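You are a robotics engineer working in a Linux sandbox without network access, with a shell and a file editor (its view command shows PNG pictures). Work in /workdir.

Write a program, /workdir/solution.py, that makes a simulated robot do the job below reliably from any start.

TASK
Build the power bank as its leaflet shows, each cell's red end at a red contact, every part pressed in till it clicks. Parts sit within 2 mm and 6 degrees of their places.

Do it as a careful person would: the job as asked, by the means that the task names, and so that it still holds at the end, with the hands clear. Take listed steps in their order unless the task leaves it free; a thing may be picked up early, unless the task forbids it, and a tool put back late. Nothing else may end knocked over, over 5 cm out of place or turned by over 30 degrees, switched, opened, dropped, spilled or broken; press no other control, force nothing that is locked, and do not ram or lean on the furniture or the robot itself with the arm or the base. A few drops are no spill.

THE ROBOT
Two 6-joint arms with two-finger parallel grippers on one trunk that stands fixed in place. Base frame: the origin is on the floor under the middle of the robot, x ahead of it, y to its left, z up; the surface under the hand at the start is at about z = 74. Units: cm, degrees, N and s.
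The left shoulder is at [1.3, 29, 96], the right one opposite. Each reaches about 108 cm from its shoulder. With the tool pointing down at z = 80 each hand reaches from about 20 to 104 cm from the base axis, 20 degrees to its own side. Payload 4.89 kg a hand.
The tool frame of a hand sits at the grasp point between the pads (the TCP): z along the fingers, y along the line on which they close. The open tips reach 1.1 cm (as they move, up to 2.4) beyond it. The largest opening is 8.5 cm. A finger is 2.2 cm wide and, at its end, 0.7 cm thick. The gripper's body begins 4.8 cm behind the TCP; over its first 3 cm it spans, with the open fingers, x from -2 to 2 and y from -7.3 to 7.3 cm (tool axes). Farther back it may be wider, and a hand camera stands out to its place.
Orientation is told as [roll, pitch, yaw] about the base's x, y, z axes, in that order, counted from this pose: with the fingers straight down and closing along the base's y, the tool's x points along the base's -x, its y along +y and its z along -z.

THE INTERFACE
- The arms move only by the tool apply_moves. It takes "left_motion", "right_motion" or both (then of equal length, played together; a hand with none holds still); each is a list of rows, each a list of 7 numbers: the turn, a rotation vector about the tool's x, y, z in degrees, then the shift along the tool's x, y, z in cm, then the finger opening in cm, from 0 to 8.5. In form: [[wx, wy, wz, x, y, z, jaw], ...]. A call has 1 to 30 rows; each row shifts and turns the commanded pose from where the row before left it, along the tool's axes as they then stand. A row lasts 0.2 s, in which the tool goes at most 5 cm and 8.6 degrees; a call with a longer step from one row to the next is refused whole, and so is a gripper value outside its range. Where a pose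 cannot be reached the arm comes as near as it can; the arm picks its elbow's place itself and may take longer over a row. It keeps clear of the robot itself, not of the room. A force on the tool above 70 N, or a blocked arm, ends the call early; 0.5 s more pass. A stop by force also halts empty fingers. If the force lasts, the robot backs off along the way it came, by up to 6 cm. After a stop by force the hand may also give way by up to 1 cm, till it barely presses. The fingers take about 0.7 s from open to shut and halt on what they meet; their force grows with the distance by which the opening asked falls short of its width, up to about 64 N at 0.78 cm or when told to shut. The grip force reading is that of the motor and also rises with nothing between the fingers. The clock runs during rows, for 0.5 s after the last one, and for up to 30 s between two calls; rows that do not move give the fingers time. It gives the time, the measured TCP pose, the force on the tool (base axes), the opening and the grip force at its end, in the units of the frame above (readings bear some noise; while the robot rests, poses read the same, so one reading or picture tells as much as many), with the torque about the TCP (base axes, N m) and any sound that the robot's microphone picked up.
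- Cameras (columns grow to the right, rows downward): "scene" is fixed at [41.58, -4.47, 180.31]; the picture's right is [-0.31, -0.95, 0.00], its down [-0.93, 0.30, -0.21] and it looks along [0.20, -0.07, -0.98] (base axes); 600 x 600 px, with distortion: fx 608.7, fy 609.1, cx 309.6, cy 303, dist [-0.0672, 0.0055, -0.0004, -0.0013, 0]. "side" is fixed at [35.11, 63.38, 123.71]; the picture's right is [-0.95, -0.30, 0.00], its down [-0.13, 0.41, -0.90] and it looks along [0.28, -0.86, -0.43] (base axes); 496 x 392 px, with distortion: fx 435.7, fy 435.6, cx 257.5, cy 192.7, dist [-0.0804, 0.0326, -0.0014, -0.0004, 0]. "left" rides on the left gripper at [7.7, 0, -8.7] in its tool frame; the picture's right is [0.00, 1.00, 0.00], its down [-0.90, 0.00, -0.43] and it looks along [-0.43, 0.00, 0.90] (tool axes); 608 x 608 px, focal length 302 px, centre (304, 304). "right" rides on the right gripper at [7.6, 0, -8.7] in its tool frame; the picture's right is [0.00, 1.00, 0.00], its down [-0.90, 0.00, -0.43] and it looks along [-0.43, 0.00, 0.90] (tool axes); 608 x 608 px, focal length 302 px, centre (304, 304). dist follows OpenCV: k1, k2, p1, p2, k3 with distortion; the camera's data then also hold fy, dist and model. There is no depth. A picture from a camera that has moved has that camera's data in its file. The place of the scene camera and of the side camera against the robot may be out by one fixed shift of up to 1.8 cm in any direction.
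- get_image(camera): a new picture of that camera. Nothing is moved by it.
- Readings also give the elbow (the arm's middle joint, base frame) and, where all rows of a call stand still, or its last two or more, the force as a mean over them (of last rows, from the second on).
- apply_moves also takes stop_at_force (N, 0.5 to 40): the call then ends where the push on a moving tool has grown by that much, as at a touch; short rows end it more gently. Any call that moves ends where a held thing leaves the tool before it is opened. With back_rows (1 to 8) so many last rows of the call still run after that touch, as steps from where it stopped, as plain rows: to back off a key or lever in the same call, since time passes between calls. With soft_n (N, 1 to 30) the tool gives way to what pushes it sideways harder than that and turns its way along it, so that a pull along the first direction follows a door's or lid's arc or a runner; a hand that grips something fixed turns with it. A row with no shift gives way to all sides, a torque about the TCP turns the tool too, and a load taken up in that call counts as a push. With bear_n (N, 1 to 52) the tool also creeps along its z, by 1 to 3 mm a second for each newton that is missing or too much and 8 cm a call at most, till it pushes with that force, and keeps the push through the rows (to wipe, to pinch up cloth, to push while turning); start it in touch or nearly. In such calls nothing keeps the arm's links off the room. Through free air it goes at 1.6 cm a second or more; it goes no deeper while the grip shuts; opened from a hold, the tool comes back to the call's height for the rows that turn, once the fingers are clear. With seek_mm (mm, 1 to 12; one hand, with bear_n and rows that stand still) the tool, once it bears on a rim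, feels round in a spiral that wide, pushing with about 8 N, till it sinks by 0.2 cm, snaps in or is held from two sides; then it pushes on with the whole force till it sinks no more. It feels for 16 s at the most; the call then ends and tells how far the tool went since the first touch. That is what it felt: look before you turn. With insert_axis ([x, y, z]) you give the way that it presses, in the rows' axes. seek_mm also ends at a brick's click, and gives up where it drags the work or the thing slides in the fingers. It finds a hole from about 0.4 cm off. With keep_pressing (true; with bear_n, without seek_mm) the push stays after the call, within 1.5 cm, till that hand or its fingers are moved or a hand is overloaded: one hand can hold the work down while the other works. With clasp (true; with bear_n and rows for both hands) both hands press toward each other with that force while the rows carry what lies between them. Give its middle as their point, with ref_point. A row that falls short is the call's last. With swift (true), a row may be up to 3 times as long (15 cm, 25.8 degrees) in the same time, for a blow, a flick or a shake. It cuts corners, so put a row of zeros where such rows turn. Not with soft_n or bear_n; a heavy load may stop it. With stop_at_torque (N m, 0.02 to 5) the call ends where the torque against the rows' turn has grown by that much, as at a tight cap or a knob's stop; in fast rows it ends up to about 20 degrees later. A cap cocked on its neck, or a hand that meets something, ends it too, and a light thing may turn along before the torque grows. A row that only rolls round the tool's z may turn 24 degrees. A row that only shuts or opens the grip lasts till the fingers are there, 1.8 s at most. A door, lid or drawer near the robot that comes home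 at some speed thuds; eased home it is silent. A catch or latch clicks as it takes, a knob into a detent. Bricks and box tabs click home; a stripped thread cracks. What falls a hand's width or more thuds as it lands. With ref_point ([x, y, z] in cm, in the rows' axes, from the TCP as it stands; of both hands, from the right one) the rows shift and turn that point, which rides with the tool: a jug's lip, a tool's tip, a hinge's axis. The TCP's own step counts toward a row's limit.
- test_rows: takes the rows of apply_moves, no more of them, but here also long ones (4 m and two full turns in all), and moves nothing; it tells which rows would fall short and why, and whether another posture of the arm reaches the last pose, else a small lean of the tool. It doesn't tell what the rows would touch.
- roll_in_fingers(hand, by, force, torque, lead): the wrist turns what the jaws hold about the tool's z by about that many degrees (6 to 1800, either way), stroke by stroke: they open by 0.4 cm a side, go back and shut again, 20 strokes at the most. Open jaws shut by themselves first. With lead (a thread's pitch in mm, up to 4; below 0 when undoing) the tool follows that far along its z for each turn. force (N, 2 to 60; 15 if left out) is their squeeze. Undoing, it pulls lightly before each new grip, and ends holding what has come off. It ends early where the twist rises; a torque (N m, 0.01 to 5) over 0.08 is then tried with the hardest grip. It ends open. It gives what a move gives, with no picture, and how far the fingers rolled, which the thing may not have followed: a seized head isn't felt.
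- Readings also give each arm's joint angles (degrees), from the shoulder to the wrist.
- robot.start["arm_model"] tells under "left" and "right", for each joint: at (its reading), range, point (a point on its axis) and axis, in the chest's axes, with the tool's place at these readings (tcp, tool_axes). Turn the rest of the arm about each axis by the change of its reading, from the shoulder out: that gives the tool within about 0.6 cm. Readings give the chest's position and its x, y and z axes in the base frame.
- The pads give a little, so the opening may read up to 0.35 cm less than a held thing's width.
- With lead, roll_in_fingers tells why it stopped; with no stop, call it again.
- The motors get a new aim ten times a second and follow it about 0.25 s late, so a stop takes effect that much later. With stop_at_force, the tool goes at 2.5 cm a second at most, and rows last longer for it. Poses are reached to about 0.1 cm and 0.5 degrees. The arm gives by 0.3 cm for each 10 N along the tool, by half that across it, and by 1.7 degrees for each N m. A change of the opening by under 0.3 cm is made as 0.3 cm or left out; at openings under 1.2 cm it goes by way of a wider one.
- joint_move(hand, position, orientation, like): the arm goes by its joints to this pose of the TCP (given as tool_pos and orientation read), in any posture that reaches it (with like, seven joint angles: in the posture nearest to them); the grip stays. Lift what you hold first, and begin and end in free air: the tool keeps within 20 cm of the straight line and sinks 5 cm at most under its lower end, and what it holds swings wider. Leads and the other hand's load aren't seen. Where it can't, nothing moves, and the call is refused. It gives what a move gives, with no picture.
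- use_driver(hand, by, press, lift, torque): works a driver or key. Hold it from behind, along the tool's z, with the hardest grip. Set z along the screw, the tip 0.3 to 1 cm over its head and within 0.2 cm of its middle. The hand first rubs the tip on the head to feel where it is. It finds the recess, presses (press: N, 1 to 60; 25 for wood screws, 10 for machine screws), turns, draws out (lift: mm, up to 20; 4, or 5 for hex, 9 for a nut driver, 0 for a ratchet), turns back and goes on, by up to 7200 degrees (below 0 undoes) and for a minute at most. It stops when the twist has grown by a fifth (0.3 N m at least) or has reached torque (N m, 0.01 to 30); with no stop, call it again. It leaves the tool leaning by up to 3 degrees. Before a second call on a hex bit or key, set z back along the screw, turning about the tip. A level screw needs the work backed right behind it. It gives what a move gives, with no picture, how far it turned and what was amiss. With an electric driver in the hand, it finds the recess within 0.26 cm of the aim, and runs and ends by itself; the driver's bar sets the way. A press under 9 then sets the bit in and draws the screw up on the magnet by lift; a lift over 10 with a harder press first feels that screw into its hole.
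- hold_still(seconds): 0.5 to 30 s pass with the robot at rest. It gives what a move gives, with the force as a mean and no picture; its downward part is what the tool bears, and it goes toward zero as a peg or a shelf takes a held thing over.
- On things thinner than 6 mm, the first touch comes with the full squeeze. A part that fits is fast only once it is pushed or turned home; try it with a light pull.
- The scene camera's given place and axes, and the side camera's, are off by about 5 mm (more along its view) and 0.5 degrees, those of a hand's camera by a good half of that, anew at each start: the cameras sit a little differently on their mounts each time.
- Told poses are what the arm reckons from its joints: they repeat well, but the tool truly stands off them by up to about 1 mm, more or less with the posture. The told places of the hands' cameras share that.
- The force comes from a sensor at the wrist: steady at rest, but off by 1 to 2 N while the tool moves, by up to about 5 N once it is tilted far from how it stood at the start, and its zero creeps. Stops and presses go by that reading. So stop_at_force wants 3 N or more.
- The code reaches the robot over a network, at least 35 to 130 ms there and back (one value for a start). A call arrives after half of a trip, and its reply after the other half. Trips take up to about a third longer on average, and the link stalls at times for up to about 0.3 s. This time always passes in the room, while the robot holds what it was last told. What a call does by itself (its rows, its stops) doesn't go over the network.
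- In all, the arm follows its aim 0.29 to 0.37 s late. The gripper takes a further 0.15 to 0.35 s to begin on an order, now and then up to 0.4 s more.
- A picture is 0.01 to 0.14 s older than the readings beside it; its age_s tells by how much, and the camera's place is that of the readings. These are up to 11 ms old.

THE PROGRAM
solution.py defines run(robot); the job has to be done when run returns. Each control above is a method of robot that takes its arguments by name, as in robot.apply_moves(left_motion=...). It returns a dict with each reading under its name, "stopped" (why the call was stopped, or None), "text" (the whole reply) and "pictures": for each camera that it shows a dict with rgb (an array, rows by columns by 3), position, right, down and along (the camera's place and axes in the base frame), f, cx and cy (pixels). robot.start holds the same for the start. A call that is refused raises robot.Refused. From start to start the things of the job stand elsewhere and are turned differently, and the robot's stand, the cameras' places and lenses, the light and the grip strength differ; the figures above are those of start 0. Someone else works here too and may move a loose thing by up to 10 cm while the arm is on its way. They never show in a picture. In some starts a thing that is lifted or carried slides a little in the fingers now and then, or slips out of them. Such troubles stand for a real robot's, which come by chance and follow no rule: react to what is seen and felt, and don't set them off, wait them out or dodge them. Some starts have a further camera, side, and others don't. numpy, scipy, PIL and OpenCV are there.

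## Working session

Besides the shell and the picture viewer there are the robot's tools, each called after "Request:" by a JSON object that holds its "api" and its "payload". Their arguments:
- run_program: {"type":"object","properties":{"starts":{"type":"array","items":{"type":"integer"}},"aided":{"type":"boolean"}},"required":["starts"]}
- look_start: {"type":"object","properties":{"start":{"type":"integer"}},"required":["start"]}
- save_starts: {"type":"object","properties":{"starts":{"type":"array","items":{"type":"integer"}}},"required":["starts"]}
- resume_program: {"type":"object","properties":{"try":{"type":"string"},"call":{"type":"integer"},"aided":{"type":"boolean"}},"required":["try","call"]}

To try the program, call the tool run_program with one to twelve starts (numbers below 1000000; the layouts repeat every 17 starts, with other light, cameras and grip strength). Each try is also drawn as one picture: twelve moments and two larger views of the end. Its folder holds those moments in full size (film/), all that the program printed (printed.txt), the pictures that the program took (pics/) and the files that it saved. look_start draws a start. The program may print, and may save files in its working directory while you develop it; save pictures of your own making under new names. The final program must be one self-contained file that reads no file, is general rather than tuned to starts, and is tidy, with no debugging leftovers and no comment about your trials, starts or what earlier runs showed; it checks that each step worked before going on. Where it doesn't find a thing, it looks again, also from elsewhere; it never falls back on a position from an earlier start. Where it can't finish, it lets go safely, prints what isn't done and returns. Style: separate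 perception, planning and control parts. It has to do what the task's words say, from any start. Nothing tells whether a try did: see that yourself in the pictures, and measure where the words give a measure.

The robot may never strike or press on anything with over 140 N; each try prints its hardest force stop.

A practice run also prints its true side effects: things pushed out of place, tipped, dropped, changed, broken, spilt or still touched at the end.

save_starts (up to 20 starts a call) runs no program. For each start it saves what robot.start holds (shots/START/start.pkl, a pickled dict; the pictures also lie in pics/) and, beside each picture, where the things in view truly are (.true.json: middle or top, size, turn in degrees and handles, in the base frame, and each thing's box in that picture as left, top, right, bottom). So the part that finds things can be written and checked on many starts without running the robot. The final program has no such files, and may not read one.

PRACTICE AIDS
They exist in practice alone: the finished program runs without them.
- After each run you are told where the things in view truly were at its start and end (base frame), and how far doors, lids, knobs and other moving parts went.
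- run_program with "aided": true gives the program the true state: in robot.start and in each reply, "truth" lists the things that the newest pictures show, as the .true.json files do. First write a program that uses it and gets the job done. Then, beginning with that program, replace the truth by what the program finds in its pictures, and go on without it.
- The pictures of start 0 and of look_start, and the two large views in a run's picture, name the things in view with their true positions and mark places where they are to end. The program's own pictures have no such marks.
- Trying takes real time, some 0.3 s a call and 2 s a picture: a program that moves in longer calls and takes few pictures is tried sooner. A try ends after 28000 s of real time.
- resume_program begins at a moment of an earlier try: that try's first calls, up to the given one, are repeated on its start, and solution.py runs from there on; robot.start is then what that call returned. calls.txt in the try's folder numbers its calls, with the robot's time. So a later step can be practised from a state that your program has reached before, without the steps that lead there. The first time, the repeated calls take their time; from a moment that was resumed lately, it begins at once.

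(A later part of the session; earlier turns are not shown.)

View /workdir/tmp/a.png

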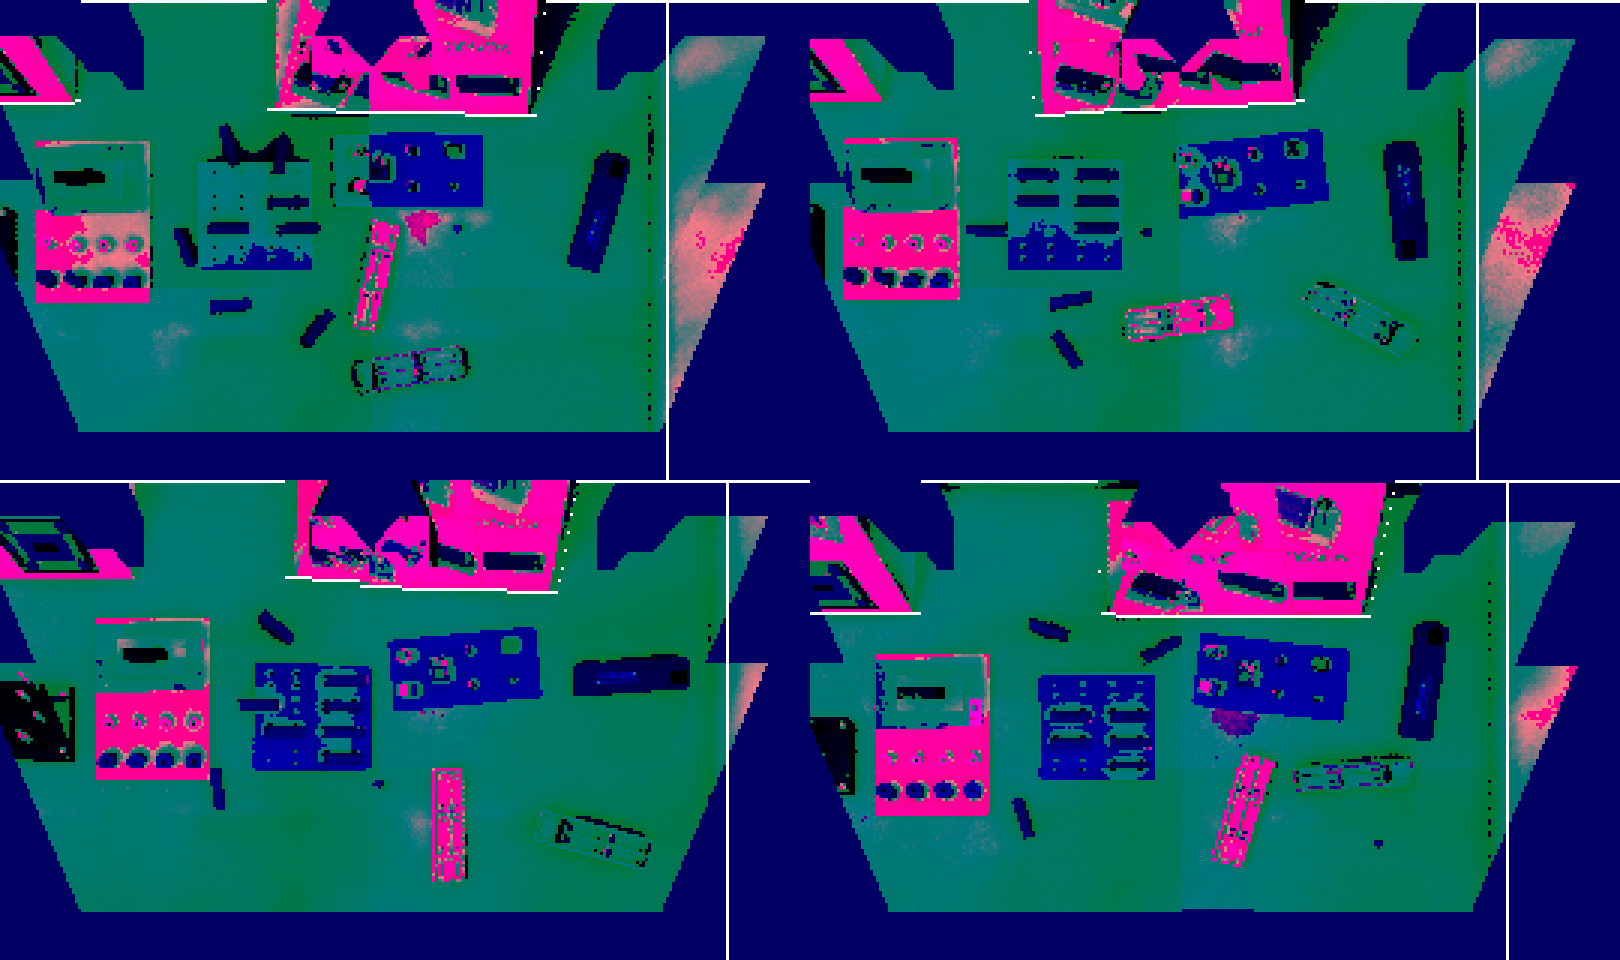

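```bash
cd /workdir && ls -la . dev tmp runs && cat dev/p1_model.py
```

```text
.:
total 44
drwxr-xr-x  8 agent agent 4096 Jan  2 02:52 .
drwxr-xr-x 22 root  root  4096 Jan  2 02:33 ..
drwxr-xr-x  2 agent agent 4096 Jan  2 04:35 dev
drwxr-xr-x  2 agent agent 4096 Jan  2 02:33 pics
drwxr-xr-x 18 agent agent 4096 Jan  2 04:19 runs
drwxr-xr-x 19 agent agent 4096 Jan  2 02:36 shots
-rw-r--r--  1 agent agent 7395 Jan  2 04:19 solution.py
drwxr-xr-x  3 agent agent 4096 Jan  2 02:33 start0
drwxr-xr-x  2 agent agent 4096 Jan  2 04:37 tmp

dev:
total 80
drwxr-xr-x 2 agent agent  4096 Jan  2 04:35 .
drwxr-xr-x 8 agent agent  4096 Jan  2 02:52 ..
-rw-r--r-- 1 agent agent  2774 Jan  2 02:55 base.py
-rw-r--r-- 1 agent agent  4597 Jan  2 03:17 base2.py
-rw-r--r-- 1 agent agent   691 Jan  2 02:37 e1.py
-rw-r--r-- 1 agent agent  1277 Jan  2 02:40 e2.py
-rw-r--r-- 1 agent agent  1512 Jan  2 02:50 e3.py
-rw-r--r-- 1 agent agent  2424 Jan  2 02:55 e4.py
-rw-r--r-- 1 agent agent  2137 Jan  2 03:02 e5.py
-rw-r--r-- 1 agent agent  1583 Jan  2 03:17 e6.py
-rw-r--r-- 1 agent agent  2798 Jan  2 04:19 e7.py
-rw-r--r-- 1 agent agent 12140 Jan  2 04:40 p1_model.py
-rw-r--r-- 1 agent agent 19110 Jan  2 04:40 p2_perception.py

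runs:
total 72
drwxr-xr-x 18 agent agent 4096 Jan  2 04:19 .
drwxr-xr-x  8 agent agent 4096 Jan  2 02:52 ..
drwxr-xr-x  4 agent agent 4096 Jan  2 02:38 002_start0
drwxr-xr-x  4 agent agent 4096 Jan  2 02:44 003_start16
drwxr-xr-x  4 agent agent 4096 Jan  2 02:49 004_start16
drwxr-xr-x  4 agent agent 4096 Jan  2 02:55 005_start16
drwxr-xr-x  4 agent agent 4096 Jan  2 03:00 006_start16
drwxr-xr-x  4 agent agent 4096 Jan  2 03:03 007_start12
drwxr-xr-x  4 agent agent 4096 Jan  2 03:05 007_start16
drwxr-xr-x  4 agent agent 4096 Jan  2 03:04 007_start4
drwxr-xr-x  4 agent agent 4096 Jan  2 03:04 007_start9
drwxr-xr-x  4 agent agent 4096 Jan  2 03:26 008_start16
drwxr-xr-x  4 agent agent 4096 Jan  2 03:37 009_start16
drwxr-xr-x  4 agent agent 4096 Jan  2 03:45 010_start16
drwxr-xr-x  4 agent agent 4096 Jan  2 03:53 011_start16
drwxr-xr-x  4 agent agent 4096 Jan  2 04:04 012_start16
drwxr-xr-x  4 agent agent 4096 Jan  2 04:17 013_start16
drwxr-xr-x  4 agent agent 4096 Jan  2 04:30 014_start16

tmp:
total 11948
drwxr-xr-x 2 agent agent    4096 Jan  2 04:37 .
drwxr-xr-x 8 agent agent    4096 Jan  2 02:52 ..
-rw-r--r-- 1 agent agent   31250 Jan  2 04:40 _pp.py
-rw-r--r-- 1 agent agent  584221 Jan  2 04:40 a.png
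-rw-r--r-- 1 agent agent 1060189 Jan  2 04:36 b.png
-rw-r--r-- 1 agent agent    2632 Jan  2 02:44 ba.py
-rw-r--r-- 1 agent agent 1659972 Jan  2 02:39 c.png
-rw-r--r-- 1 agent agent    1747 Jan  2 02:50 cal2.py
-rw-r--r-- 1 agent agent    1349 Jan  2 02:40 geo.py
-rw-r--r-- 1 agent agent 3060283 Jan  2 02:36 m0.png
-rw-r--r-- 1 agent agent 3168120 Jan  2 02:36 m1.png
-rw-r--r-- 1 agent agent 2602538 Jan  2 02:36 m2.png
-rw-r--r-- 1 agent agent     474 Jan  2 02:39 mont.py
-rw-r--r-- 1 agent agent    2390 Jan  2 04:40 pt.py
-rw-r--r-- 1 agent agent    1164 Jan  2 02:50 pv.py
-rw-r--r-- 1 agent agent    1037 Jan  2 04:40 t1.py
-rw-r--r-- 1 agent agent    2356 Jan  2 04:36 t2.py
-rw-r--r-- 1 agent agent     947 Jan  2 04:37 t3.py
-rw-r--r-- 1 agent agent     675 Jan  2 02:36 tab.py
-rw-r--r-- 1 agent agent    1738 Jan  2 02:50 xs.py
"""Builds the power bank in the order of its leaflet.

Model       the parts' shapes, colours and seats, and the shape of the hand
Perception  finds parts by their colours and measures them by their edges
Planning    chooses the building site, viewpoints, grasps and the arm
Control     moves the arms, sets and presses each part and checks it

Lengths are in cm, angles in degrees, forces in N. A pose is a 4x4 matrix. A part's
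x axis points to the bank's port end and its z axis up. A hand's pose has its
origin at the TCP, z from the fingertips to the wrist, y along the line on which
the fingers close and x away from the camera.
"""
from dataclasses import dataclass, field, replace
from itertools import product

import cv2
import numpy as np
from scipy.ndimage import map_coordinates, maximum_filter1d, minimum_filter1d
from scipy.spatial.transform import Rotation


# ======================================================================== Model

def frame(x=0.0, y=0.0, z=0.0, yaw=0.0, pitch=0.0, roll=0.0):
    pose = np.eye(4)
    pose[:3, :3] = Rotation.from_euler("xyz", [roll, pitch, yaw], degrees=True).as_matrix()
    pose[:3, 3] = x, y, z
    return pose


def twist(motion):
    """The pose of a shift followed by a rotation vector."""
    pose = np.eye(4)
    pose[:3, :3] = Rotation.from_rotvec(motion[3:6], degrees=True).as_matrix()
    pose[:3, 3] = motion[:3]
    return pose


def untwist(pose):
    return np.r_[pose[:3, 3], Rotation.from_matrix(pose[:3, :3]).as_rotvec(degrees=True)]


def inverse(pose):
    return np.linalg.inv(pose)


def carry(pose, points):
    return np.asarray(points, float) @ pose[:3, :3].T + pose[:3, 3]


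def yaw_of(pose):
    return np.degrees(np.arctan2(pose[1, 0], pose[0, 0]))


def pitch_of(pose):
    return -np.degrees(np.arcsin(np.clip(pose[2, 0], -1, 1)))


def levelled(pose):
    return frame(*pose[:3, 3], yaw_of(pose))


def raised(pose, height):
    return frame(z=height) @ pose


def apart(a, b):
    """The horizontal distance between two poses."""
    return np.linalg.norm(a[:2, 3] - b[:2, 3])


def wrapped(angle):
    return (angle + 180) % 360 - 180


def lattice(xs, ys, zs):
    return np.array(list(product(*(np.atleast_1d(v) for v in (xs, ys, zs)))), float)


def oblong(x, y, half_x, half_y, z):
    return lattice((x - half_x, x + half_x), (y - half_y, y + half_y), z)


def rounded(half_x, half_y, radius, zs):
    """The corners of a box with round upright edges."""
    turn = np.radians(np.arange(0, 91, 22.5))
    arc = np.c_[half_x + radius * (np.cos(turn) - 1), half_y + radius * (np.sin(turn) - 1)]
    return np.array([[*(point * sign), z] for point in arc for sign in product((-1, 1), repeat=2)
                     for z in np.atleast_1d(zs)])


def ring(radius, heights):
    turn = np.radians(np.arange(0, 360, 11.25))
    return np.array([[radius * np.cos(a), radius * np.sin(a), z] for a in turn for z in heights])


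def barrel(radius, ends):
    return ring(radius, ends)[:, [2, 0, 1]]


def block(xs, ys, zs):
    """A box as its lowest and highest corner."""
    return np.sort(np.array([xs, ys, zs], float), axis=1).T


# Mixes of red, green and blue that are higher inside a patch than around it.
LIGHT, DARK = (1 / 3, 1 / 3, 1 / 3), (-1 / 3, -1 / 3, -1 / 3)
RED, GREEN, TEAL = (1, -1, 0), (-1, 1, 0), (-1, 0.5, 0.5)
YELLOW, ORANGE, NOT_TEAL = (0.5, 0.5, -1), (1, 0, -1), (1, -0.5, -0.5)


@dataclass(eq=False)
class Patch:
    """A convex body or mark whose outline can be seen; `along` keeps the edges of one axis only."""
    points: np.ndarray
    tint: tuple
    along: int = None
    weight: float = 1.0


@dataclass(eq=False)
class Part:
    name: str
    half: tuple                 # half its length and width
    top: float                  # its highest level above its origin
    rests: tuple                # heights above the table at which its origin is looked for
    signature: list             # (colour, points that have it); the first point is the anchor
    patches: list
    walls: list = field(default_factory=list)       # boxes that hide its own marks
    turns: tuple = (0,)         # yaws under which it is the same part
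    tip_level: float = 0.3      # level of the fingertips on it in a grasp
    grip_shift: float = 0.0     # place of the fingers along it in a grasp
    squeeze: float = 0.35
    margin: float = 1.2         # how much wider than it the fingers open
    bottom: float = 0.0

    @property
    def width(self):
        return 2 * self.half[1]

    def box(self, grow=0.0):
        x, y = self.half[0] + grow, self.half[1] + grow
        return block((-x, x), (-y, y), (self.bottom - grow, self.top + grow))


BAY_Y, BAY_X = 1.11, (-5.72, 1.39)


def shell(name, floor, rim, tone, extra, **grasp):
    """A shell with four bays, their marks at the level `floor`, and its rim at the level `rim`."""
    plus, minus, dividers = (-3.32, 3.79), (-8.12, -1.015), ((-2.29, -2.03), (4.81, 5.01))
    patches = [Patch(lattice((9.11, 9.3), (-2, 2), rim), LIGHT, 1),
               Patch(lattice((-9.3, -9.11), (-2, 2), rim), LIGHT, 1),
               Patch(lattice((-8.8, -2.5), (-0.1, 0.1), rim), LIGHT, 0),
               Patch(lattice((-1.8, 4.6), (-0.1, 0.1), rim), LIGHT, 0)]
    patches += [Patch(lattice(xs, (-2, 2), rim + 0.29), LIGHT, 1) for xs in dividers]
    walls = [block(xs, (-2.12, 2.12), (0, rim + 0.28)) for xs in dividers]
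    walls += [block((-9.1, 4.8), (-0.1, 0.1), (0, rim - 0.01))]
    for side in (-1, 1):
        y = side * BAY_Y
        patches += [Patch(lattice((-7.5, 4.7), (side * 2.12, side * 2.55), rim), LIGHT, 0),
                    Patch(lattice((6.2, 8.8), (side * 2.36, side * 2.55), rim), LIGHT, 0)]
        patches += [Patch(oblong(x, y, 0.115, 0.44, floor), DARK, weight=2) for x in minus]
        for x in plus:
            patches += [Patch(oblong(x, y, 0.115, 0.44, floor), RED, weight=2),
                        Patch(oblong(x, y, 0.44, 0.115, floor), RED, weight=2)]
        walls += [block((-9.3, 9.3), (side * 2.12, side * 2.55), (0, rim - 0.01)),
                  block((side * 9.11, side * 9.3), (-2.55, 2.55), (0, rim - 0.01))]
    floors = lattice((-6.5, -4.6, 0.5, 2.5), (-BAY_Y, BAY_Y), floor)
    signature = [("reddish", lattice(plus[1], (BAY_Y, -BAY_Y), floor)),
                 ("reddish", lattice(plus[0], (BAY_Y, -BAY_Y), floor)),
                 ("plain", floors), (tone, floors)]
    return Part(name, (9.3, 2.55), rim + 0.3, (0.0,), signature, patches + extra, walls, margin=1.8, **grasp)


WHITE = shell("white bottom shell", 0.26, 1.2, "whitish", [], tip_level=0.45)

FUSE_X, FUSE_Y = 5.5, 0.9
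GREY = shell("grey middle shell", 1.17, 2.08, "greyish",
             [Patch(oblong(FUSE_X, y, 0.075, 0.57, 1.94), DARK, weight=3) for y in (-FUSE_Y, FUSE_Y)], tip_level=0.9)

CELL = Part(
    "cell", (3.25, 0.92), 0.92, (0.92, 1.4),
    [("red", lattice((2.7, 2.45, 2.95), (0, -0.4, 0.4), 0.75)),
     ("green", lattice((-2.8, -1.6, -0.4, 0.8, 1.7), (-0.45, 0, 0.45), 0.75)),
     ("green", lattice((-2.8, -2.2), (-0.45, 0, 0.45), 0.75)),
     ("green", lattice((1.0, 1.7), (-0.45, 0, 0.45), 0.75))],
    [Patch(barrel(0.91, (-3.1, 2.2)), GREEN, 0), Patch(barrel(0.91, (2.35, 3.1)), RED, 0),
     Patch(lattice((-3.22, 2.27), (-0.45, 0.45), 0.88), GREEN, 1, weight=3),
     Patch(lattice((2.27, 3.2), (-0.45, 0.45), 0.88), RED, 1, weight=3)],
    tip_level=-0.22, squeeze=0.4, margin=1.1, bottom=-0.92)

TORCH = Part(
    "torch module", (1.4, 1.1), 0.9, (1.3, 0.3),
    [("yellow", lattice(1.07, (0, -0.55, 0.55), 0.9)),
     ("light", lattice((-0.8, -0.4, 0.0), (-0.5, 0, 0.5), 0.9)),
     ("not yellow", lattice((-0.8, -0.2, 2.0), (-0.5, 0.5), 0.9)),
     ("not green", lattice((-0.8, 0.5), (-0.5, 0.5), 0.9))],
    [Patch(lattice((-1.12, 0.32), (-0.82, 0.82), 0.9), LIGHT),
     Patch(lattice((0.75, 1.39), (-0.92, 0.92), 0.9), YELLOW)],
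    tip_level=0.45)

BOARD = Part(
    "control board", (1.35, 2.0), 1.1, (1.3, 0.3),
    [("green", np.r_[lattice(-1.05, (0, -1.6, -0.8), 0.78), lattice((-0.3, 0.5), (-1.6, 0.35), 0.78)]),
     ("not green", lattice((-0.35, 0.35), (-0.85, -0.35), 0.78)),
     ("not green", np.r_[lattice((-2.0, 2.0), (-1, 1), 0.78), lattice(0, (-2.6, 2.6), 0.78)]),
     ("dark", lattice((-0.35, 0.35), (-0.85, -0.35), 0.78)),
     ("yellowish", lattice(1.09, (-1.0, -0.6, -0.2), 0.78))],
    [Patch(rounded(1.35, 2.0, 0.1, (0.65, 0.78)), GREEN),
     Patch(lattice((-0.75, 0.75), (-1.2, 0.0), 0.78), RED),
     Patch(lattice((0.98, 1.2), (-1.32, 0.1), 0.78), ORANGE)],
    tip_level=0.55)

FUSE = Part(
    "fuse", (0.2, 0.55), 1.6, (0.6,),
    [("red", lattice(0, (0, -0.3, 0.3), (1.4, 1.55))),
     ("not red", np.r_[lattice((-0.95, 0.95), (-0.4, 0.4), 1.3), lattice(0, (-1.2, 1.2), 1.3)]),
     ("not green", ring(1.5, [1.3])[::4])],
    [Patch(lattice((-0.2, 0.2), (-0.55, 0.55), (0.8, 1.6)), RED)],
    turns=(0, 180), tip_level=1.3, grip_shift=0.5, squeeze=0.8)

DISPLAY = Part(
    "display", (1.1, 0.9), 0.9, (1.3, 0.3),
    [("green", lattice(0.65, (-0.05, -0.3, 0.2), 0.9)),
     ("not green", np.r_[lattice((-0.5, 0.0, 1.3), (-0.4, 0.4), 0.9), lattice(0.65, (-1, 1), 0.9)]),
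     ("not green", ring(1.7, [0.9])[::4]),
     ("dim", lattice((-0.75, -0.35, 0.05), (-0.55, 0, 0.55), 0.9))],
    [Patch(lattice((-0.99, 0.99), (-0.79, 0.79), 0.9), DARK),
     Patch(lattice((0.47, 0.84), (-0.5, 0.4), 0.9), GREEN)],
    tip_level=0.5)

PORT_X, WINDOW_Y, BUTTON_Y = 7.52, -0.6, 1.5
COVER = Part(
    "top cover", (9.3, 2.55), 1.3, (0.0,),
    [("teal", np.r_[lattice(-8.4, (0, -1.8, 1.8), 1.3), lattice((-4, 0, 5.3), (-1.9, 1.9), 1.3)]),
     ("teal", lattice((6.6, 8.5), 1.9, 1.3)),
     ("not teal", lattice((7.0, 8.0), (-1.1, -0.1), 1.3)),
     ("not teal", np.r_[lattice(-10.5, (-1, 1), 1.3), lattice((-7, 7), (-3.8, 3.8), 0.6)])],
    [Patch(rounded(9.29, 2.54, 0.6, 1.28), TEAL),
     Patch(oblong(PORT_X, WINDOW_Y, 1.36, 1.16, 1.3), NOT_TEAL, weight=2),
     Patch(oblong(PORT_X, BUTTON_Y, 0.275, 0.275, 1.3), NOT_TEAL, weight=2)],
    tip_level=0.4, margin=1.8)

PANE = Part(
    "window pane", (1.35, 1.15), 0.3, (1.3, 0.3),
    [("smoked", lattice((0, -0.95, 0.95), (0, -0.75, 0.75), 0.3)),
     ("pale", np.r_[lattice((-2.4, 2.4), (-0.8, 0.8), 0.3), lattice((-1, 1), (-2.2, 2.2), 0.3)])],
    [Patch(lattice((-1.35, 1.35), (-1.15, 1.15), 0.3), DARK)],
    turns=(0, 180), tip_level=0.1)

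BUTTON = Part(
    "power button", (0.6, 0.6), 1.2, (0.0, 0.5),
    [("orange", lattice((0, -0.25, 0.25), (0, -0.25, 0.25), 1.1)),
     ("not orange", ring(1.3, [0.9])[::4])],
    [Patch(np.r_[ring(0.59, (0.55, 1.1)), ring(0.52, [1.2])], ORANGE)],
    turns=tuple(range(0, 360, 30)), tip_level=0.75)


def filled(host, seats):
    """A shell as it looks with cells in these seats."""
    if not seats:
        return host
    places = np.array([seat[:3, 3] for seat in seats])
    caps, wraps = (np.concatenate([points + place for place in places]) for _, points in CELL.signature[:2])
    marks = np.concatenate([points for _, points in host.signature[:2]])
    bare = [mark for mark in marks if np.abs(places[:, :2] + [2.4, 0] - mark[:2]).sum(1).min() > 0.5]
    signature = [("red", caps), ("green", wraps)] + ([("reddish", np.array(bare))] if bare else [])
    bodies = [block((-3.25, 3.25), (-y, y), (-z, z)) + place for place in places for y, z in ((0.85, 0.45), (0.5, 0.85))]
    return replace(host, signature=signature, walls=host.walls + bodies, top=places[0, 2] + CELL.top)


def fingertip(opening):
    """How far the fingertips reach beyond the TCP."""
    return float(np.interp(opening, [0, 2, 3.5, 5, 6.8, 8.5], [2.4, 2.42, 2.33, 2.12, 1.7, 1.09]))


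def hand_blocks(opening):
    """Boxes around the fingers, their links and the gripper's body, in the hand's frame."""
    gap, tip = opening / 2, -fingertip(opening)
    blocks = [block((-2.4, 2.4), (-8, 8), (4.0, 9))]
    for side in (-1, 1):
        blocks += [block((-1.2, 1.2), (side * (gap - 0.08), side * (gap + 0.8)), (tip - 0.08, 5)),
                   block((-1.5, 1.5), (side * gap, side * (gap + 1.6)), (tip + 1.5, 5)),
                   block((-2.0, 2.0), (side * gap, side * (gap + 5)), (tip + 3.6, 5))]
    return blocks
```

```bash
cd /workdir && cat dev/p2_perception.py
```

```text
# =================================================================== Perception

class Eye:
    """What is known about one hand camera: the table's colour in it and the error of its mount."""

    def __init__(self):
        self.white = None
        self.correction = np.eye(4)


def ramp(value, low, high):
    return np.clip((value - low) / (high - low), 0, 1)


class View:
    """One picture of a hand camera, with colours relative to the table's."""

    def __init__(self, picture, eye, hand, opening, table):
        self.eye, self.hand = eye, hand
        left, _, right = np.linalg.svd(np.array([picture[k] for k in ("right", "down", "along")], float).T)
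        self.told = frame(*picture["position"])
        self.told[:3, :3] = left @ right
        self.distance = self.told[2, 3] - table
        self.focal, self.centre = picture["f"], np.array([picture["cx"], picture["cy"]]) - 0.5
        self.rgb = picture["rgb"].astype(np.float32) + 8
        if eye.white is None:
            eye.white = np.median(self.rgb[:len(self.rgb) // 2].reshape(-1, 3), axis=0)
        self.image = self.rgb / eye.white
        self.hand_solids = [(hand, box) for box in hand_blocks(opening)]
        self.maps = {}

    @property
    def camera(self):
        return self.told @ self.eye.correction

    def project(self, points, nudge=np.eye(4)):
        local = carry(inverse(self.camera @ nudge), points)
        return self.focal * local[..., :2] / np.maximum(local[..., 2:], 0.1) + self.centre

    def cast(self, pixels, level):
        """Where the rays through these pixels meet a level plane."""
        camera = self.camera
        rays = np.c_[(pixels - self.centre) / self.focal, np.ones(len(pixels))] @ camera[:3, :3].T
        return camera[:3, 3] + rays * (level - camera[2, 3]) / np.minimum(rays[:, 2:], -0.05)

    def sees(self, points, solids=()):
        """Which points lie in the picture and behind neither the hand nor one of the solids."""
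        pixels = self.project(points)
        seen = np.all((pixels > 3) & (pixels < np.array(self.image.shape[1::-1]) - 4), axis=-1)
        for pose, box in [*self.hand_solids, *solids]:
            back = inverse(pose)
            origin = carry(back, self.camera[:3, 3])
            ray = carry(back, points) - origin
            ray[np.abs(ray) < 1e-9] = 1e-9
            first, second = (box[0] - origin) / ray, (box[1] - origin) / ray
            enter, leave = np.minimum(first, second).max(-1), np.maximum(first, second).min(-1)
            seen &= ~((enter < leave) & (enter < 1) & (leave > 0))
        return seen

    def tinted(self, tint):
        if tint not in self.maps:
            self.maps[tint] = cv2.GaussianBlur(self.image @ np.float32(tint), (0, 0), 0.6)
        return self.maps[tint]

    def colour(self, name):
        """How much each pixel has this colour, from 0 to 1."""
        if name.startswith("not "):
            return 1 - self.colour(name[4:])
        if name not in self.maps:
            smooth = cv2.GaussianBlur(self.image, (0, 0), 0.6)
            r, b = (np.log(smooth[..., k] / smooth[..., 1]) for k in (0, 2))
            shine = np.log(smooth.mean(-1))
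            plain = ramp(np.maximum(abs(r), abs(b)), 0.3, 0.15)
            size = int(4.5 * self.focal / self.distance) | 1
            hollow = cv2.morphologyEx(shine, cv2.MORPH_BLACKHAT, np.ones((size, size), np.uint8))
            self.maps.update(
                shine=shine, plain=plain, bare=plain * ramp(abs(shine + 0.1), 0.45, 0.35),
                paper=plain * ramp(shine, 0.15, 0.3) * ramp(r - b, 0.0, 0.05),
                whitish=0.7 + 0.3 * ramp(shine, 0.2, 0.5), greyish=1 - 0.3 * ramp(shine, 0.2, 0.5),
                red=ramp(r, 0.4, 0.7) * ramp(b, -0.6, -0.4),
                reddish=ramp(r, 0.1, 0.3) * ramp(b, -0.6, -0.4),
                green=ramp(r, -0.15, -0.35) * ramp(b, -0.1, -0.25),
                teal=ramp(r, -0.25, -0.5) * ramp(b, -0.25, -0.12),
                orange=ramp(r, 0.25, 0.45) * ramp(b, -0.4, -0.6),
                yellow=ramp(b, -0.35, -0.65) * ramp(r, -0.15, 0.0) * ramp(r, 0.55, 0.4),
                yellowish=ramp(b, -0.2, -0.4) * ramp(r, -0.45, -0.2),
                light=ramp(shine, 0.0, 0.3), dark=ramp(shine, -0.1, -0.4), dim=ramp(shine, 0.3, 0.0),
                pale=plain * ramp(shine, 0.0, 0.25),
                smoked=ramp(hollow, 0.25, 0.45) * ramp(abs(r - 0.12), 0.45, 0.3) * ramp(b, -0.3, -0.15))
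        return self.maps[name]

    def read(self, layer, points):
        """The values of a picture-sized layer at points of the room; a half outside the picture."""
        pixels = np.rint(self.project(points)).astype(int)
        inside = np.clip(pixels, 0, np.array(layer.shape[::-1]) - 1)
        return np.where((inside == pixels).all(-1), layer[inside[..., 1], inside[..., 0]], 0.5)


def spot(view, part, table, allowed):
    """Rough poses of a part in one view, judged by its colours, as (score, pose), best first.

    `allowed` tells for points of the room whether the part may be seen there.
    """
    colour, points = part.signature[0]
    anchor = points[0]
    rows, columns = np.nonzero(view.colour(colour) > 0.5)
    yaws = np.arange(0, 360 / len(part.turns), min(15, 25 // part.half[0]))
    spins = np.array([frame(yaw=yaw)[:3, :3] for yaw in yaws])
    pitch = np.clip(part.half[1] / 5, 0.15, 0.2 if anchor[1] else 0.5)
    found = []
    for rest in part.rests:
        places = view.cast(np.c_[columns, rows].astype(float), table + rest + anchor[2])
        places = places[np.unique(np.rint(places[:, :2] / pitch), axis=0, return_index=True)[1]]
        places = places[allowed(places)]
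        pairs = np.indices((len(places), len(yaws))).reshape(2, -1).T
        score = np.ones(len(pairs))
        for colour, points in part.signature:
            offsets = np.einsum("kij,nj->kni", spins, points - anchor)
            score *= view.read(view.colour(colour), places[pairs[:, 0], None] + offsets[pairs[:, 1]]).mean(-1)
            pairs, score = pairs[score > 0.3], score[score > 0.3]
        found.append(np.c_[score, places[pairs[:, 0]] - (spins @ anchor)[pairs[:, 1]], yaws[pairs[:, 1]]])
    found, results = np.concatenate(found), []
    while len(found):
        best = found[np.argmax(found[:, 0])]
        turn = wrapped((found[:, 4] - best[4]) * len(part.turns)) / len(part.turns)
        near = np.linalg.norm(found[:, 1:3] - best[1:3], axis=1) < max(1.0, part.half[1])
        near &= (abs(turn) < 40) & (found[:, 3] == best[3])
        crest = near & (found[:, 0] > 0.9 * best[0])
        results.append((best[0], frame(*found[crest, 1:4].mean(0), best[4] + turn[crest].mean())))
        found = found[~near]
    return results


class Outline:
    """Points on the edges of a part that one view should show, with the picture's contrast across them."""
    SPACING, STEP = 3.0, 0.5

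    def __init__(self, view, part, pose, solids, reach):
        self.view, self.reach = view, reach
        pieces = [self.trace(pose, patch, index) for index, patch in enumerate(part.patches)]
        points, normals, patches = (np.concatenate(column) for column in zip(*pieces))
        seen = view.sees(carry(pose, points), [*solids, *((pose, wall) for wall in part.walls)])
        self.points, self.normals, self.patch = points[seen], normals[seen], patches[seen]
        self.pixels = view.project(carry(pose, self.points))
        self.weight = np.array([patch.weight for patch in part.patches])[self.patch]
        self.offsets = np.arange(-reach, reach + 0.01, self.STEP)
        self.drop = np.zeros((len(self.points), len(self.offsets)))
        for tint in {patch.tint for patch in part.patches}:
            own = np.array([patch.tint == tint for patch in part.patches])[self.patch]
            self.drop[own] = self.profile(view.tinted(tint), own)
        self.contrast = np.maximum(self.drop, 0) / (np.abs(self.drop) + 0.06)

    def trace(self, pose, patch, index):
        pixels = self.view.project(carry(pose, patch.points))
        hull = cv2.convexHull(np.float32(pixels), returnPoints=False)[:, 0]
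        start, span = patch.points[hull], patch.points[np.roll(hull, -1)] - patch.points[hull]
        run = pixels[np.roll(hull, -1)] - pixels[hull]
        length = np.maximum(np.linalg.norm(run, axis=1), 1e-6)
        normal = np.c_[run[:, 1], -run[:, 0]] / length[:, None]
        if patch.along is not None:
            length = length * (np.abs(span).argmax(1) == patch.along)
        ends = np.cumsum(np.minimum(length, 600))
        stations = np.arange(self.SPACING / 2, ends[-1], self.SPACING)
        edge = np.searchsorted(ends, stations)
        share = 1 - (ends[edge] - stations) / np.minimum(length[edge], 600)
        return start[edge] + span[edge] * share[:, None], normal[edge], np.full(len(edge), index)

    def profile(self, layer, own):
        """How much the layer falls outward, at each offset from the points."""
        pixels, normals = self.pixels[own, None, None], self.normals[own, None, None]
        across = np.arange(-self.reach - 1, self.reach + 1.01, self.STEP)[:, None, None]
        spots = pixels + normals * across + normals[..., ::-1] * [-1, 1] * np.array([[-1], [0], [1]])
        values = map_coordinates(layer, [spots[..., 1], spots[..., 0]], order=1, mode="nearest").mean(-1)
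        return values[:, :-4] - values[:, 4:]

    def outward(self, pose, nudge=np.eye(4)):
        """How far the points lie outward of where they were traced, with the part at this pose."""
        return np.sum((self.view.project(carry(pose, self.points), nudge) - self.pixels) * self.normals, axis=1)

    def edges(self):
        """For each point the offset of the nearest clear edge and how far it can be trusted."""
        index = np.argmax(self.drop * np.exp(-(self.offsets / self.reach) ** 2), axis=1)
        index = np.clip(index, 1, len(self.offsets) - 2)
        rows = np.arange(len(index))
        for _ in range(2):
            before, here, after = (self.drop[rows, index + k] for k in (-1, 0, 1))
            index = np.clip(index + (after > here) - ((before > here) & (after <= here)), 1, len(self.offsets) - 2)
        before, here, after = (self.drop[rows, index + k] for k in (-1, 0, 1))
        peak = (here >= before) & (here >= after)
        fine = 0.5 * (after - before) / np.maximum(2 * here - before - after, 1e-9) * peak
        return self.offsets[index] + fine * self.STEP, peak * self.contrast[rows, index] ** 2 * self.weight

    def support(self):
        """The share of the outline that the picture bears out."""
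        if len(self.points) < 8:
            return 0.0
        offset, trust = self.edges()
        return float(np.sum(np.sqrt(trust * self.weight) * ramp(abs(offset), 2.0, 1.0)) / self.weight.sum())


def lock_on(view, part, pose, solids, shift, turn):
    """The pose within `shift` and `turn` of the given one whose outline meets the most edges."""
    scale = view.focal / np.linalg.norm(view.camera[:3, 3] - pose[:3, 3])
    radius = np.hypot(*part.half)
    grain = max(1.0, shift * scale / 12)
    reach = np.ceil(1.3 * scale * (shift + radius * np.radians(turn)) + 2)
    outline = Outline(view, part, pose, solids, reach)
    if len(outline.points) < 8:
        return pose
    keep = slice(None, None, len(outline.points) // 400 + 1)
    slopes = np.array([outline.outward(pose @ frame(*step)) / 0.01
                       for step in ((0.01, 0, 0, 0), (0, 0.01, 0, 0), (0, 0, 0, 0.01))])[:, keep]
    shifts = np.linspace(-shift, shift, 2 * int(np.ceil(shift * scale / grain)) + 1)
    turns = np.linspace(-turn, turn, 2 * int(np.ceil(np.radians(turn) * radius * scale / grain / 1.5)) + 1)
    strength = np.maximum(outline.drop, 0) / (np.abs(outline.drop) + 0.2) * outline.weight[:, None]
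    strength = maximum_filter1d(strength[keep], 2 * int(grain) + 1, axis=1)
    trials = lattice(shifts, shifts, turns)
    index = np.clip(np.rint((trials @ slopes + reach) / Outline.STEP).astype(int), 0, strength.shape[1] - 1)
    votes = strength[np.arange(len(strength)), index].sum(1)
    x, y, yaw = trials[np.argmax(votes * (1 - 0.03 * np.sum((trials / [shift, shift, turn + 1e-6]) ** 2, axis=1)))]
    return pose @ frame(x, y, 0, yaw)


def adjust(outlines, pose, prior, spread, mount_spread=None):
    """The pose that lays the outlines on their edges, given a prior with this spread along its six axes.

    With `mount_spread` the camera's mount is corrected too. Each patch may be a little larger or smaller.
    """
    spread = np.r_[spread, mount_spread if mount_spread is not None else []]
    offset, trust = (np.concatenate(column) for column in zip(*(outline.edges() for outline in outlines)))
    patch = np.concatenate([outline.patch for outline in outlines])
    growth = np.eye(patch.max() + 1)[patch]

    def outward(motion):
        nudge = twist(motion[6:]) if len(motion) > 6 else np.eye(4)
        return np.concatenate([outline.outward(pose @ twist(motion), nudge) for outline in outlines])

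    count = len(spread)
    start = outward(np.zeros(count))
    slopes = np.c_[np.array([(outward(0.01 * axis) - start) / 0.01 for axis in np.eye(count)]).T, growth]
    stiffness = 1 / np.r_[spread, np.full(growth.shape[1], 0.5)] ** 2
    strain = np.zeros(len(stiffness))
    strain[:6] = untwist(inverse(prior) @ pose)
    if count > 6:
        strain[6:12] = untwist(outlines[0].view.eye.correction)
    step = np.zeros(len(stiffness))
    for tolerance in (50, 4, 2, 1, 0.7, 0.5, 0.5):
        weight = 0.5 * trust / (1 + ((offset - start - slopes @ step) / tolerance) ** 2)
        normal = slopes.T @ (slopes * weight[:, None]) + np.diag(stiffness)
        step = np.linalg.solve(normal, slopes.T @ (weight * (offset - start)) - stiffness * strain)
    if count > 6:
        outlines[0].view.eye.correction = outlines[0].view.eye.correction @ twist(step[6:12])
    return pose @ twist(step)


def measure(part, sightings, prior, spread, mount_spread=None):
    """Fits one pose to several (view, rough pose, solids); returns it and the support in each view."""
    pose, poses = sightings[0][1], [rough for _, rough, _ in sightings]
    for reach in (3.5, 3.0, 2.5, 2.5):
        outlines = [Outline(view, part, at, solids, reach) for (view, _, solids), at in zip(sightings, poses)]
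        if sum(len(outline.points) for outline in outlines) < 8:
            return pose, [0.0] * len(sightings)
        pose = adjust(outlines, pose, prior, spread, mount_spread)
        poses = [pose] * len(sightings)
    return pose, [Outline(view, part, pose, solids, 2.5).support() for view, _, solids in sightings]


FLAT = np.array([1, 1, 0.02, 0.05, 0.05, 10])       # the spread of a part that lies level at a known height


def sight(view, part, room, solids=(), tries=8):
    """The parts of one kind that a view shows, as (quality, pose), best first."""
    results = []
    for score, rough in spot(view, part, room.table, lambda at: room.holds(at) & view.sees(at, solids))[:tries]:
        pose = lock_on(view, part, rough, (), 0.7, min(30, 30 / part.half[0]) if len(part.turns) <= 2 else 0)
        pose, (support,) = measure(part, [(view, pose, ())], pose, FLAT)
        results.append((score * support, pose))
    return distinct(results, part)


def distinct(results, part):
    """The best of each cluster of sightings."""
    kept = []
    for quality, pose in sorted(results, key=lambda result: -result[0]):
        if all(np.any(np.abs(carry(inverse(other), pose[:3, 3])[:2]) > np.add(part.half, 0.7)) for _, other in kept):
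            kept.append((quality, pose))
    return kept


class Room:
    """The table, the wall on its right, the leaflets that stand at its far side and where it is bare."""
    XS, YS = np.arange(25, 105, 0.5), np.arange(-85, 50, 0.5)
    LEAFLET_LEAN, LEAFLET_HEIGHT = 0.65, 27

    def __init__(self, table):
        self.table, self.wall = table, -85.0
        self.front = np.full(len(self.YS), self.XS[-1])
        self.bare = np.zeros((len(self.XS), len(self.YS)), bool)

    def plan_of(self, views, colour):
        """A map of one colour over the table, each place from the view that is most nearly above it."""
        places = lattice(self.XS, self.YS, self.table).reshape(len(self.XS), len(self.YS), 3)
        values, nearest = np.full(places.shape[:2], np.nan), np.full(places.shape[:2], np.inf)
        for view in views:
            distance = np.linalg.norm(places - view.camera[:3, 3], axis=-1)
            better = view.sees(places) & (distance < nearest)
            values[better], nearest[better] = view.read(view.colour(colour), places[better]), distance[better]
        return values

    def chart(self, views):
        self.bare = self.plan_of(views, "bare") > 0.5
        self.find_wall(self.plan_of(views, "shine"))
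        self.find_leaflets(self.plan_of(views, "paper") > 0.5)

    def find_wall(self, shine):
        """The wall is lighter than the table, whose edge runs a little before it."""
        rise = shine[:, :-4] - shine[:, 4:]
        known = np.isfinite(rise)
        share = (rise > 0.1).sum(0) / np.maximum(known.sum(0), 40) * (self.YS[2:-2] < -45)
        if share.max() > 0.6:
            self.wall = self.YS[2:-2][share > 0.9 * share.max()].mean() - 1.0

    def find_leaflets(self, paper):
        paper[self.XS < 70] = False
        paper[:, self.YS < self.wall + 4] = False
        paper = cv2.morphologyEx(np.uint8(paper), cv2.MORPH_CLOSE, np.ones((3, 3), np.uint8))
        _, labels, stats, _ = cv2.connectedComponentsWithStats(paper)
        sheets = (stats[labels, cv2.CC_STAT_AREA] > 300) & (labels > 0)
        front = np.where(sheets.any(0), self.XS[sheets.argmax(0)], self.XS[-1])
        self.front = maximum_filter1d(minimum_filter1d(front, 31), 25)

    def behind_leaflet(self, points, margin=0.0):
        height = points[..., 2] - self.table
        front = np.interp(points[..., 1], self.YS, self.front)
        return (points[..., 0] + margin > front + self.LEAFLET_LEAN * height) & (height < self.LEAFLET_HEIGHT)

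    def holds(self, points):
        """Whether a loose part can lie at these points."""
        x, y = points[..., 0], points[..., 1]
        return (x > self.XS[0]) & (x < np.interp(y, self.YS, self.front) - 0.5) & (y > self.wall + 1) & (y < 45)


def inventory(views, wanted, room, fixed):
    """Rough poses of the wanted parts, given as {part: how many}, apart from the `fixed` solids.

    The kinds that are easiest to tell come first and are then left out of the search for the others.
    """
    solids, found = list(fixed), {}
    for part in (COVER, WHITE, GREY, CELL, BOARD, TORCH, BUTTON, DISPLAY, FUSE, PANE):
        if wanted.get(part):
            results = [(quality * (0.75 + 0.25 * ramp(apart(view.camera, pose), 25, 8)), pose) for view in views
                       for quality, pose in sight(view, part, room, solids, 6 + 3 * wanted[part])]
            found[part] = [(quality, pose) for quality, pose in distinct(results, part) if quality > 0.15]
            solids += [(pose, part.box(0.3)) for quality, pose in found[part][:wanted[part]] if quality > 0.3]
    return found
```

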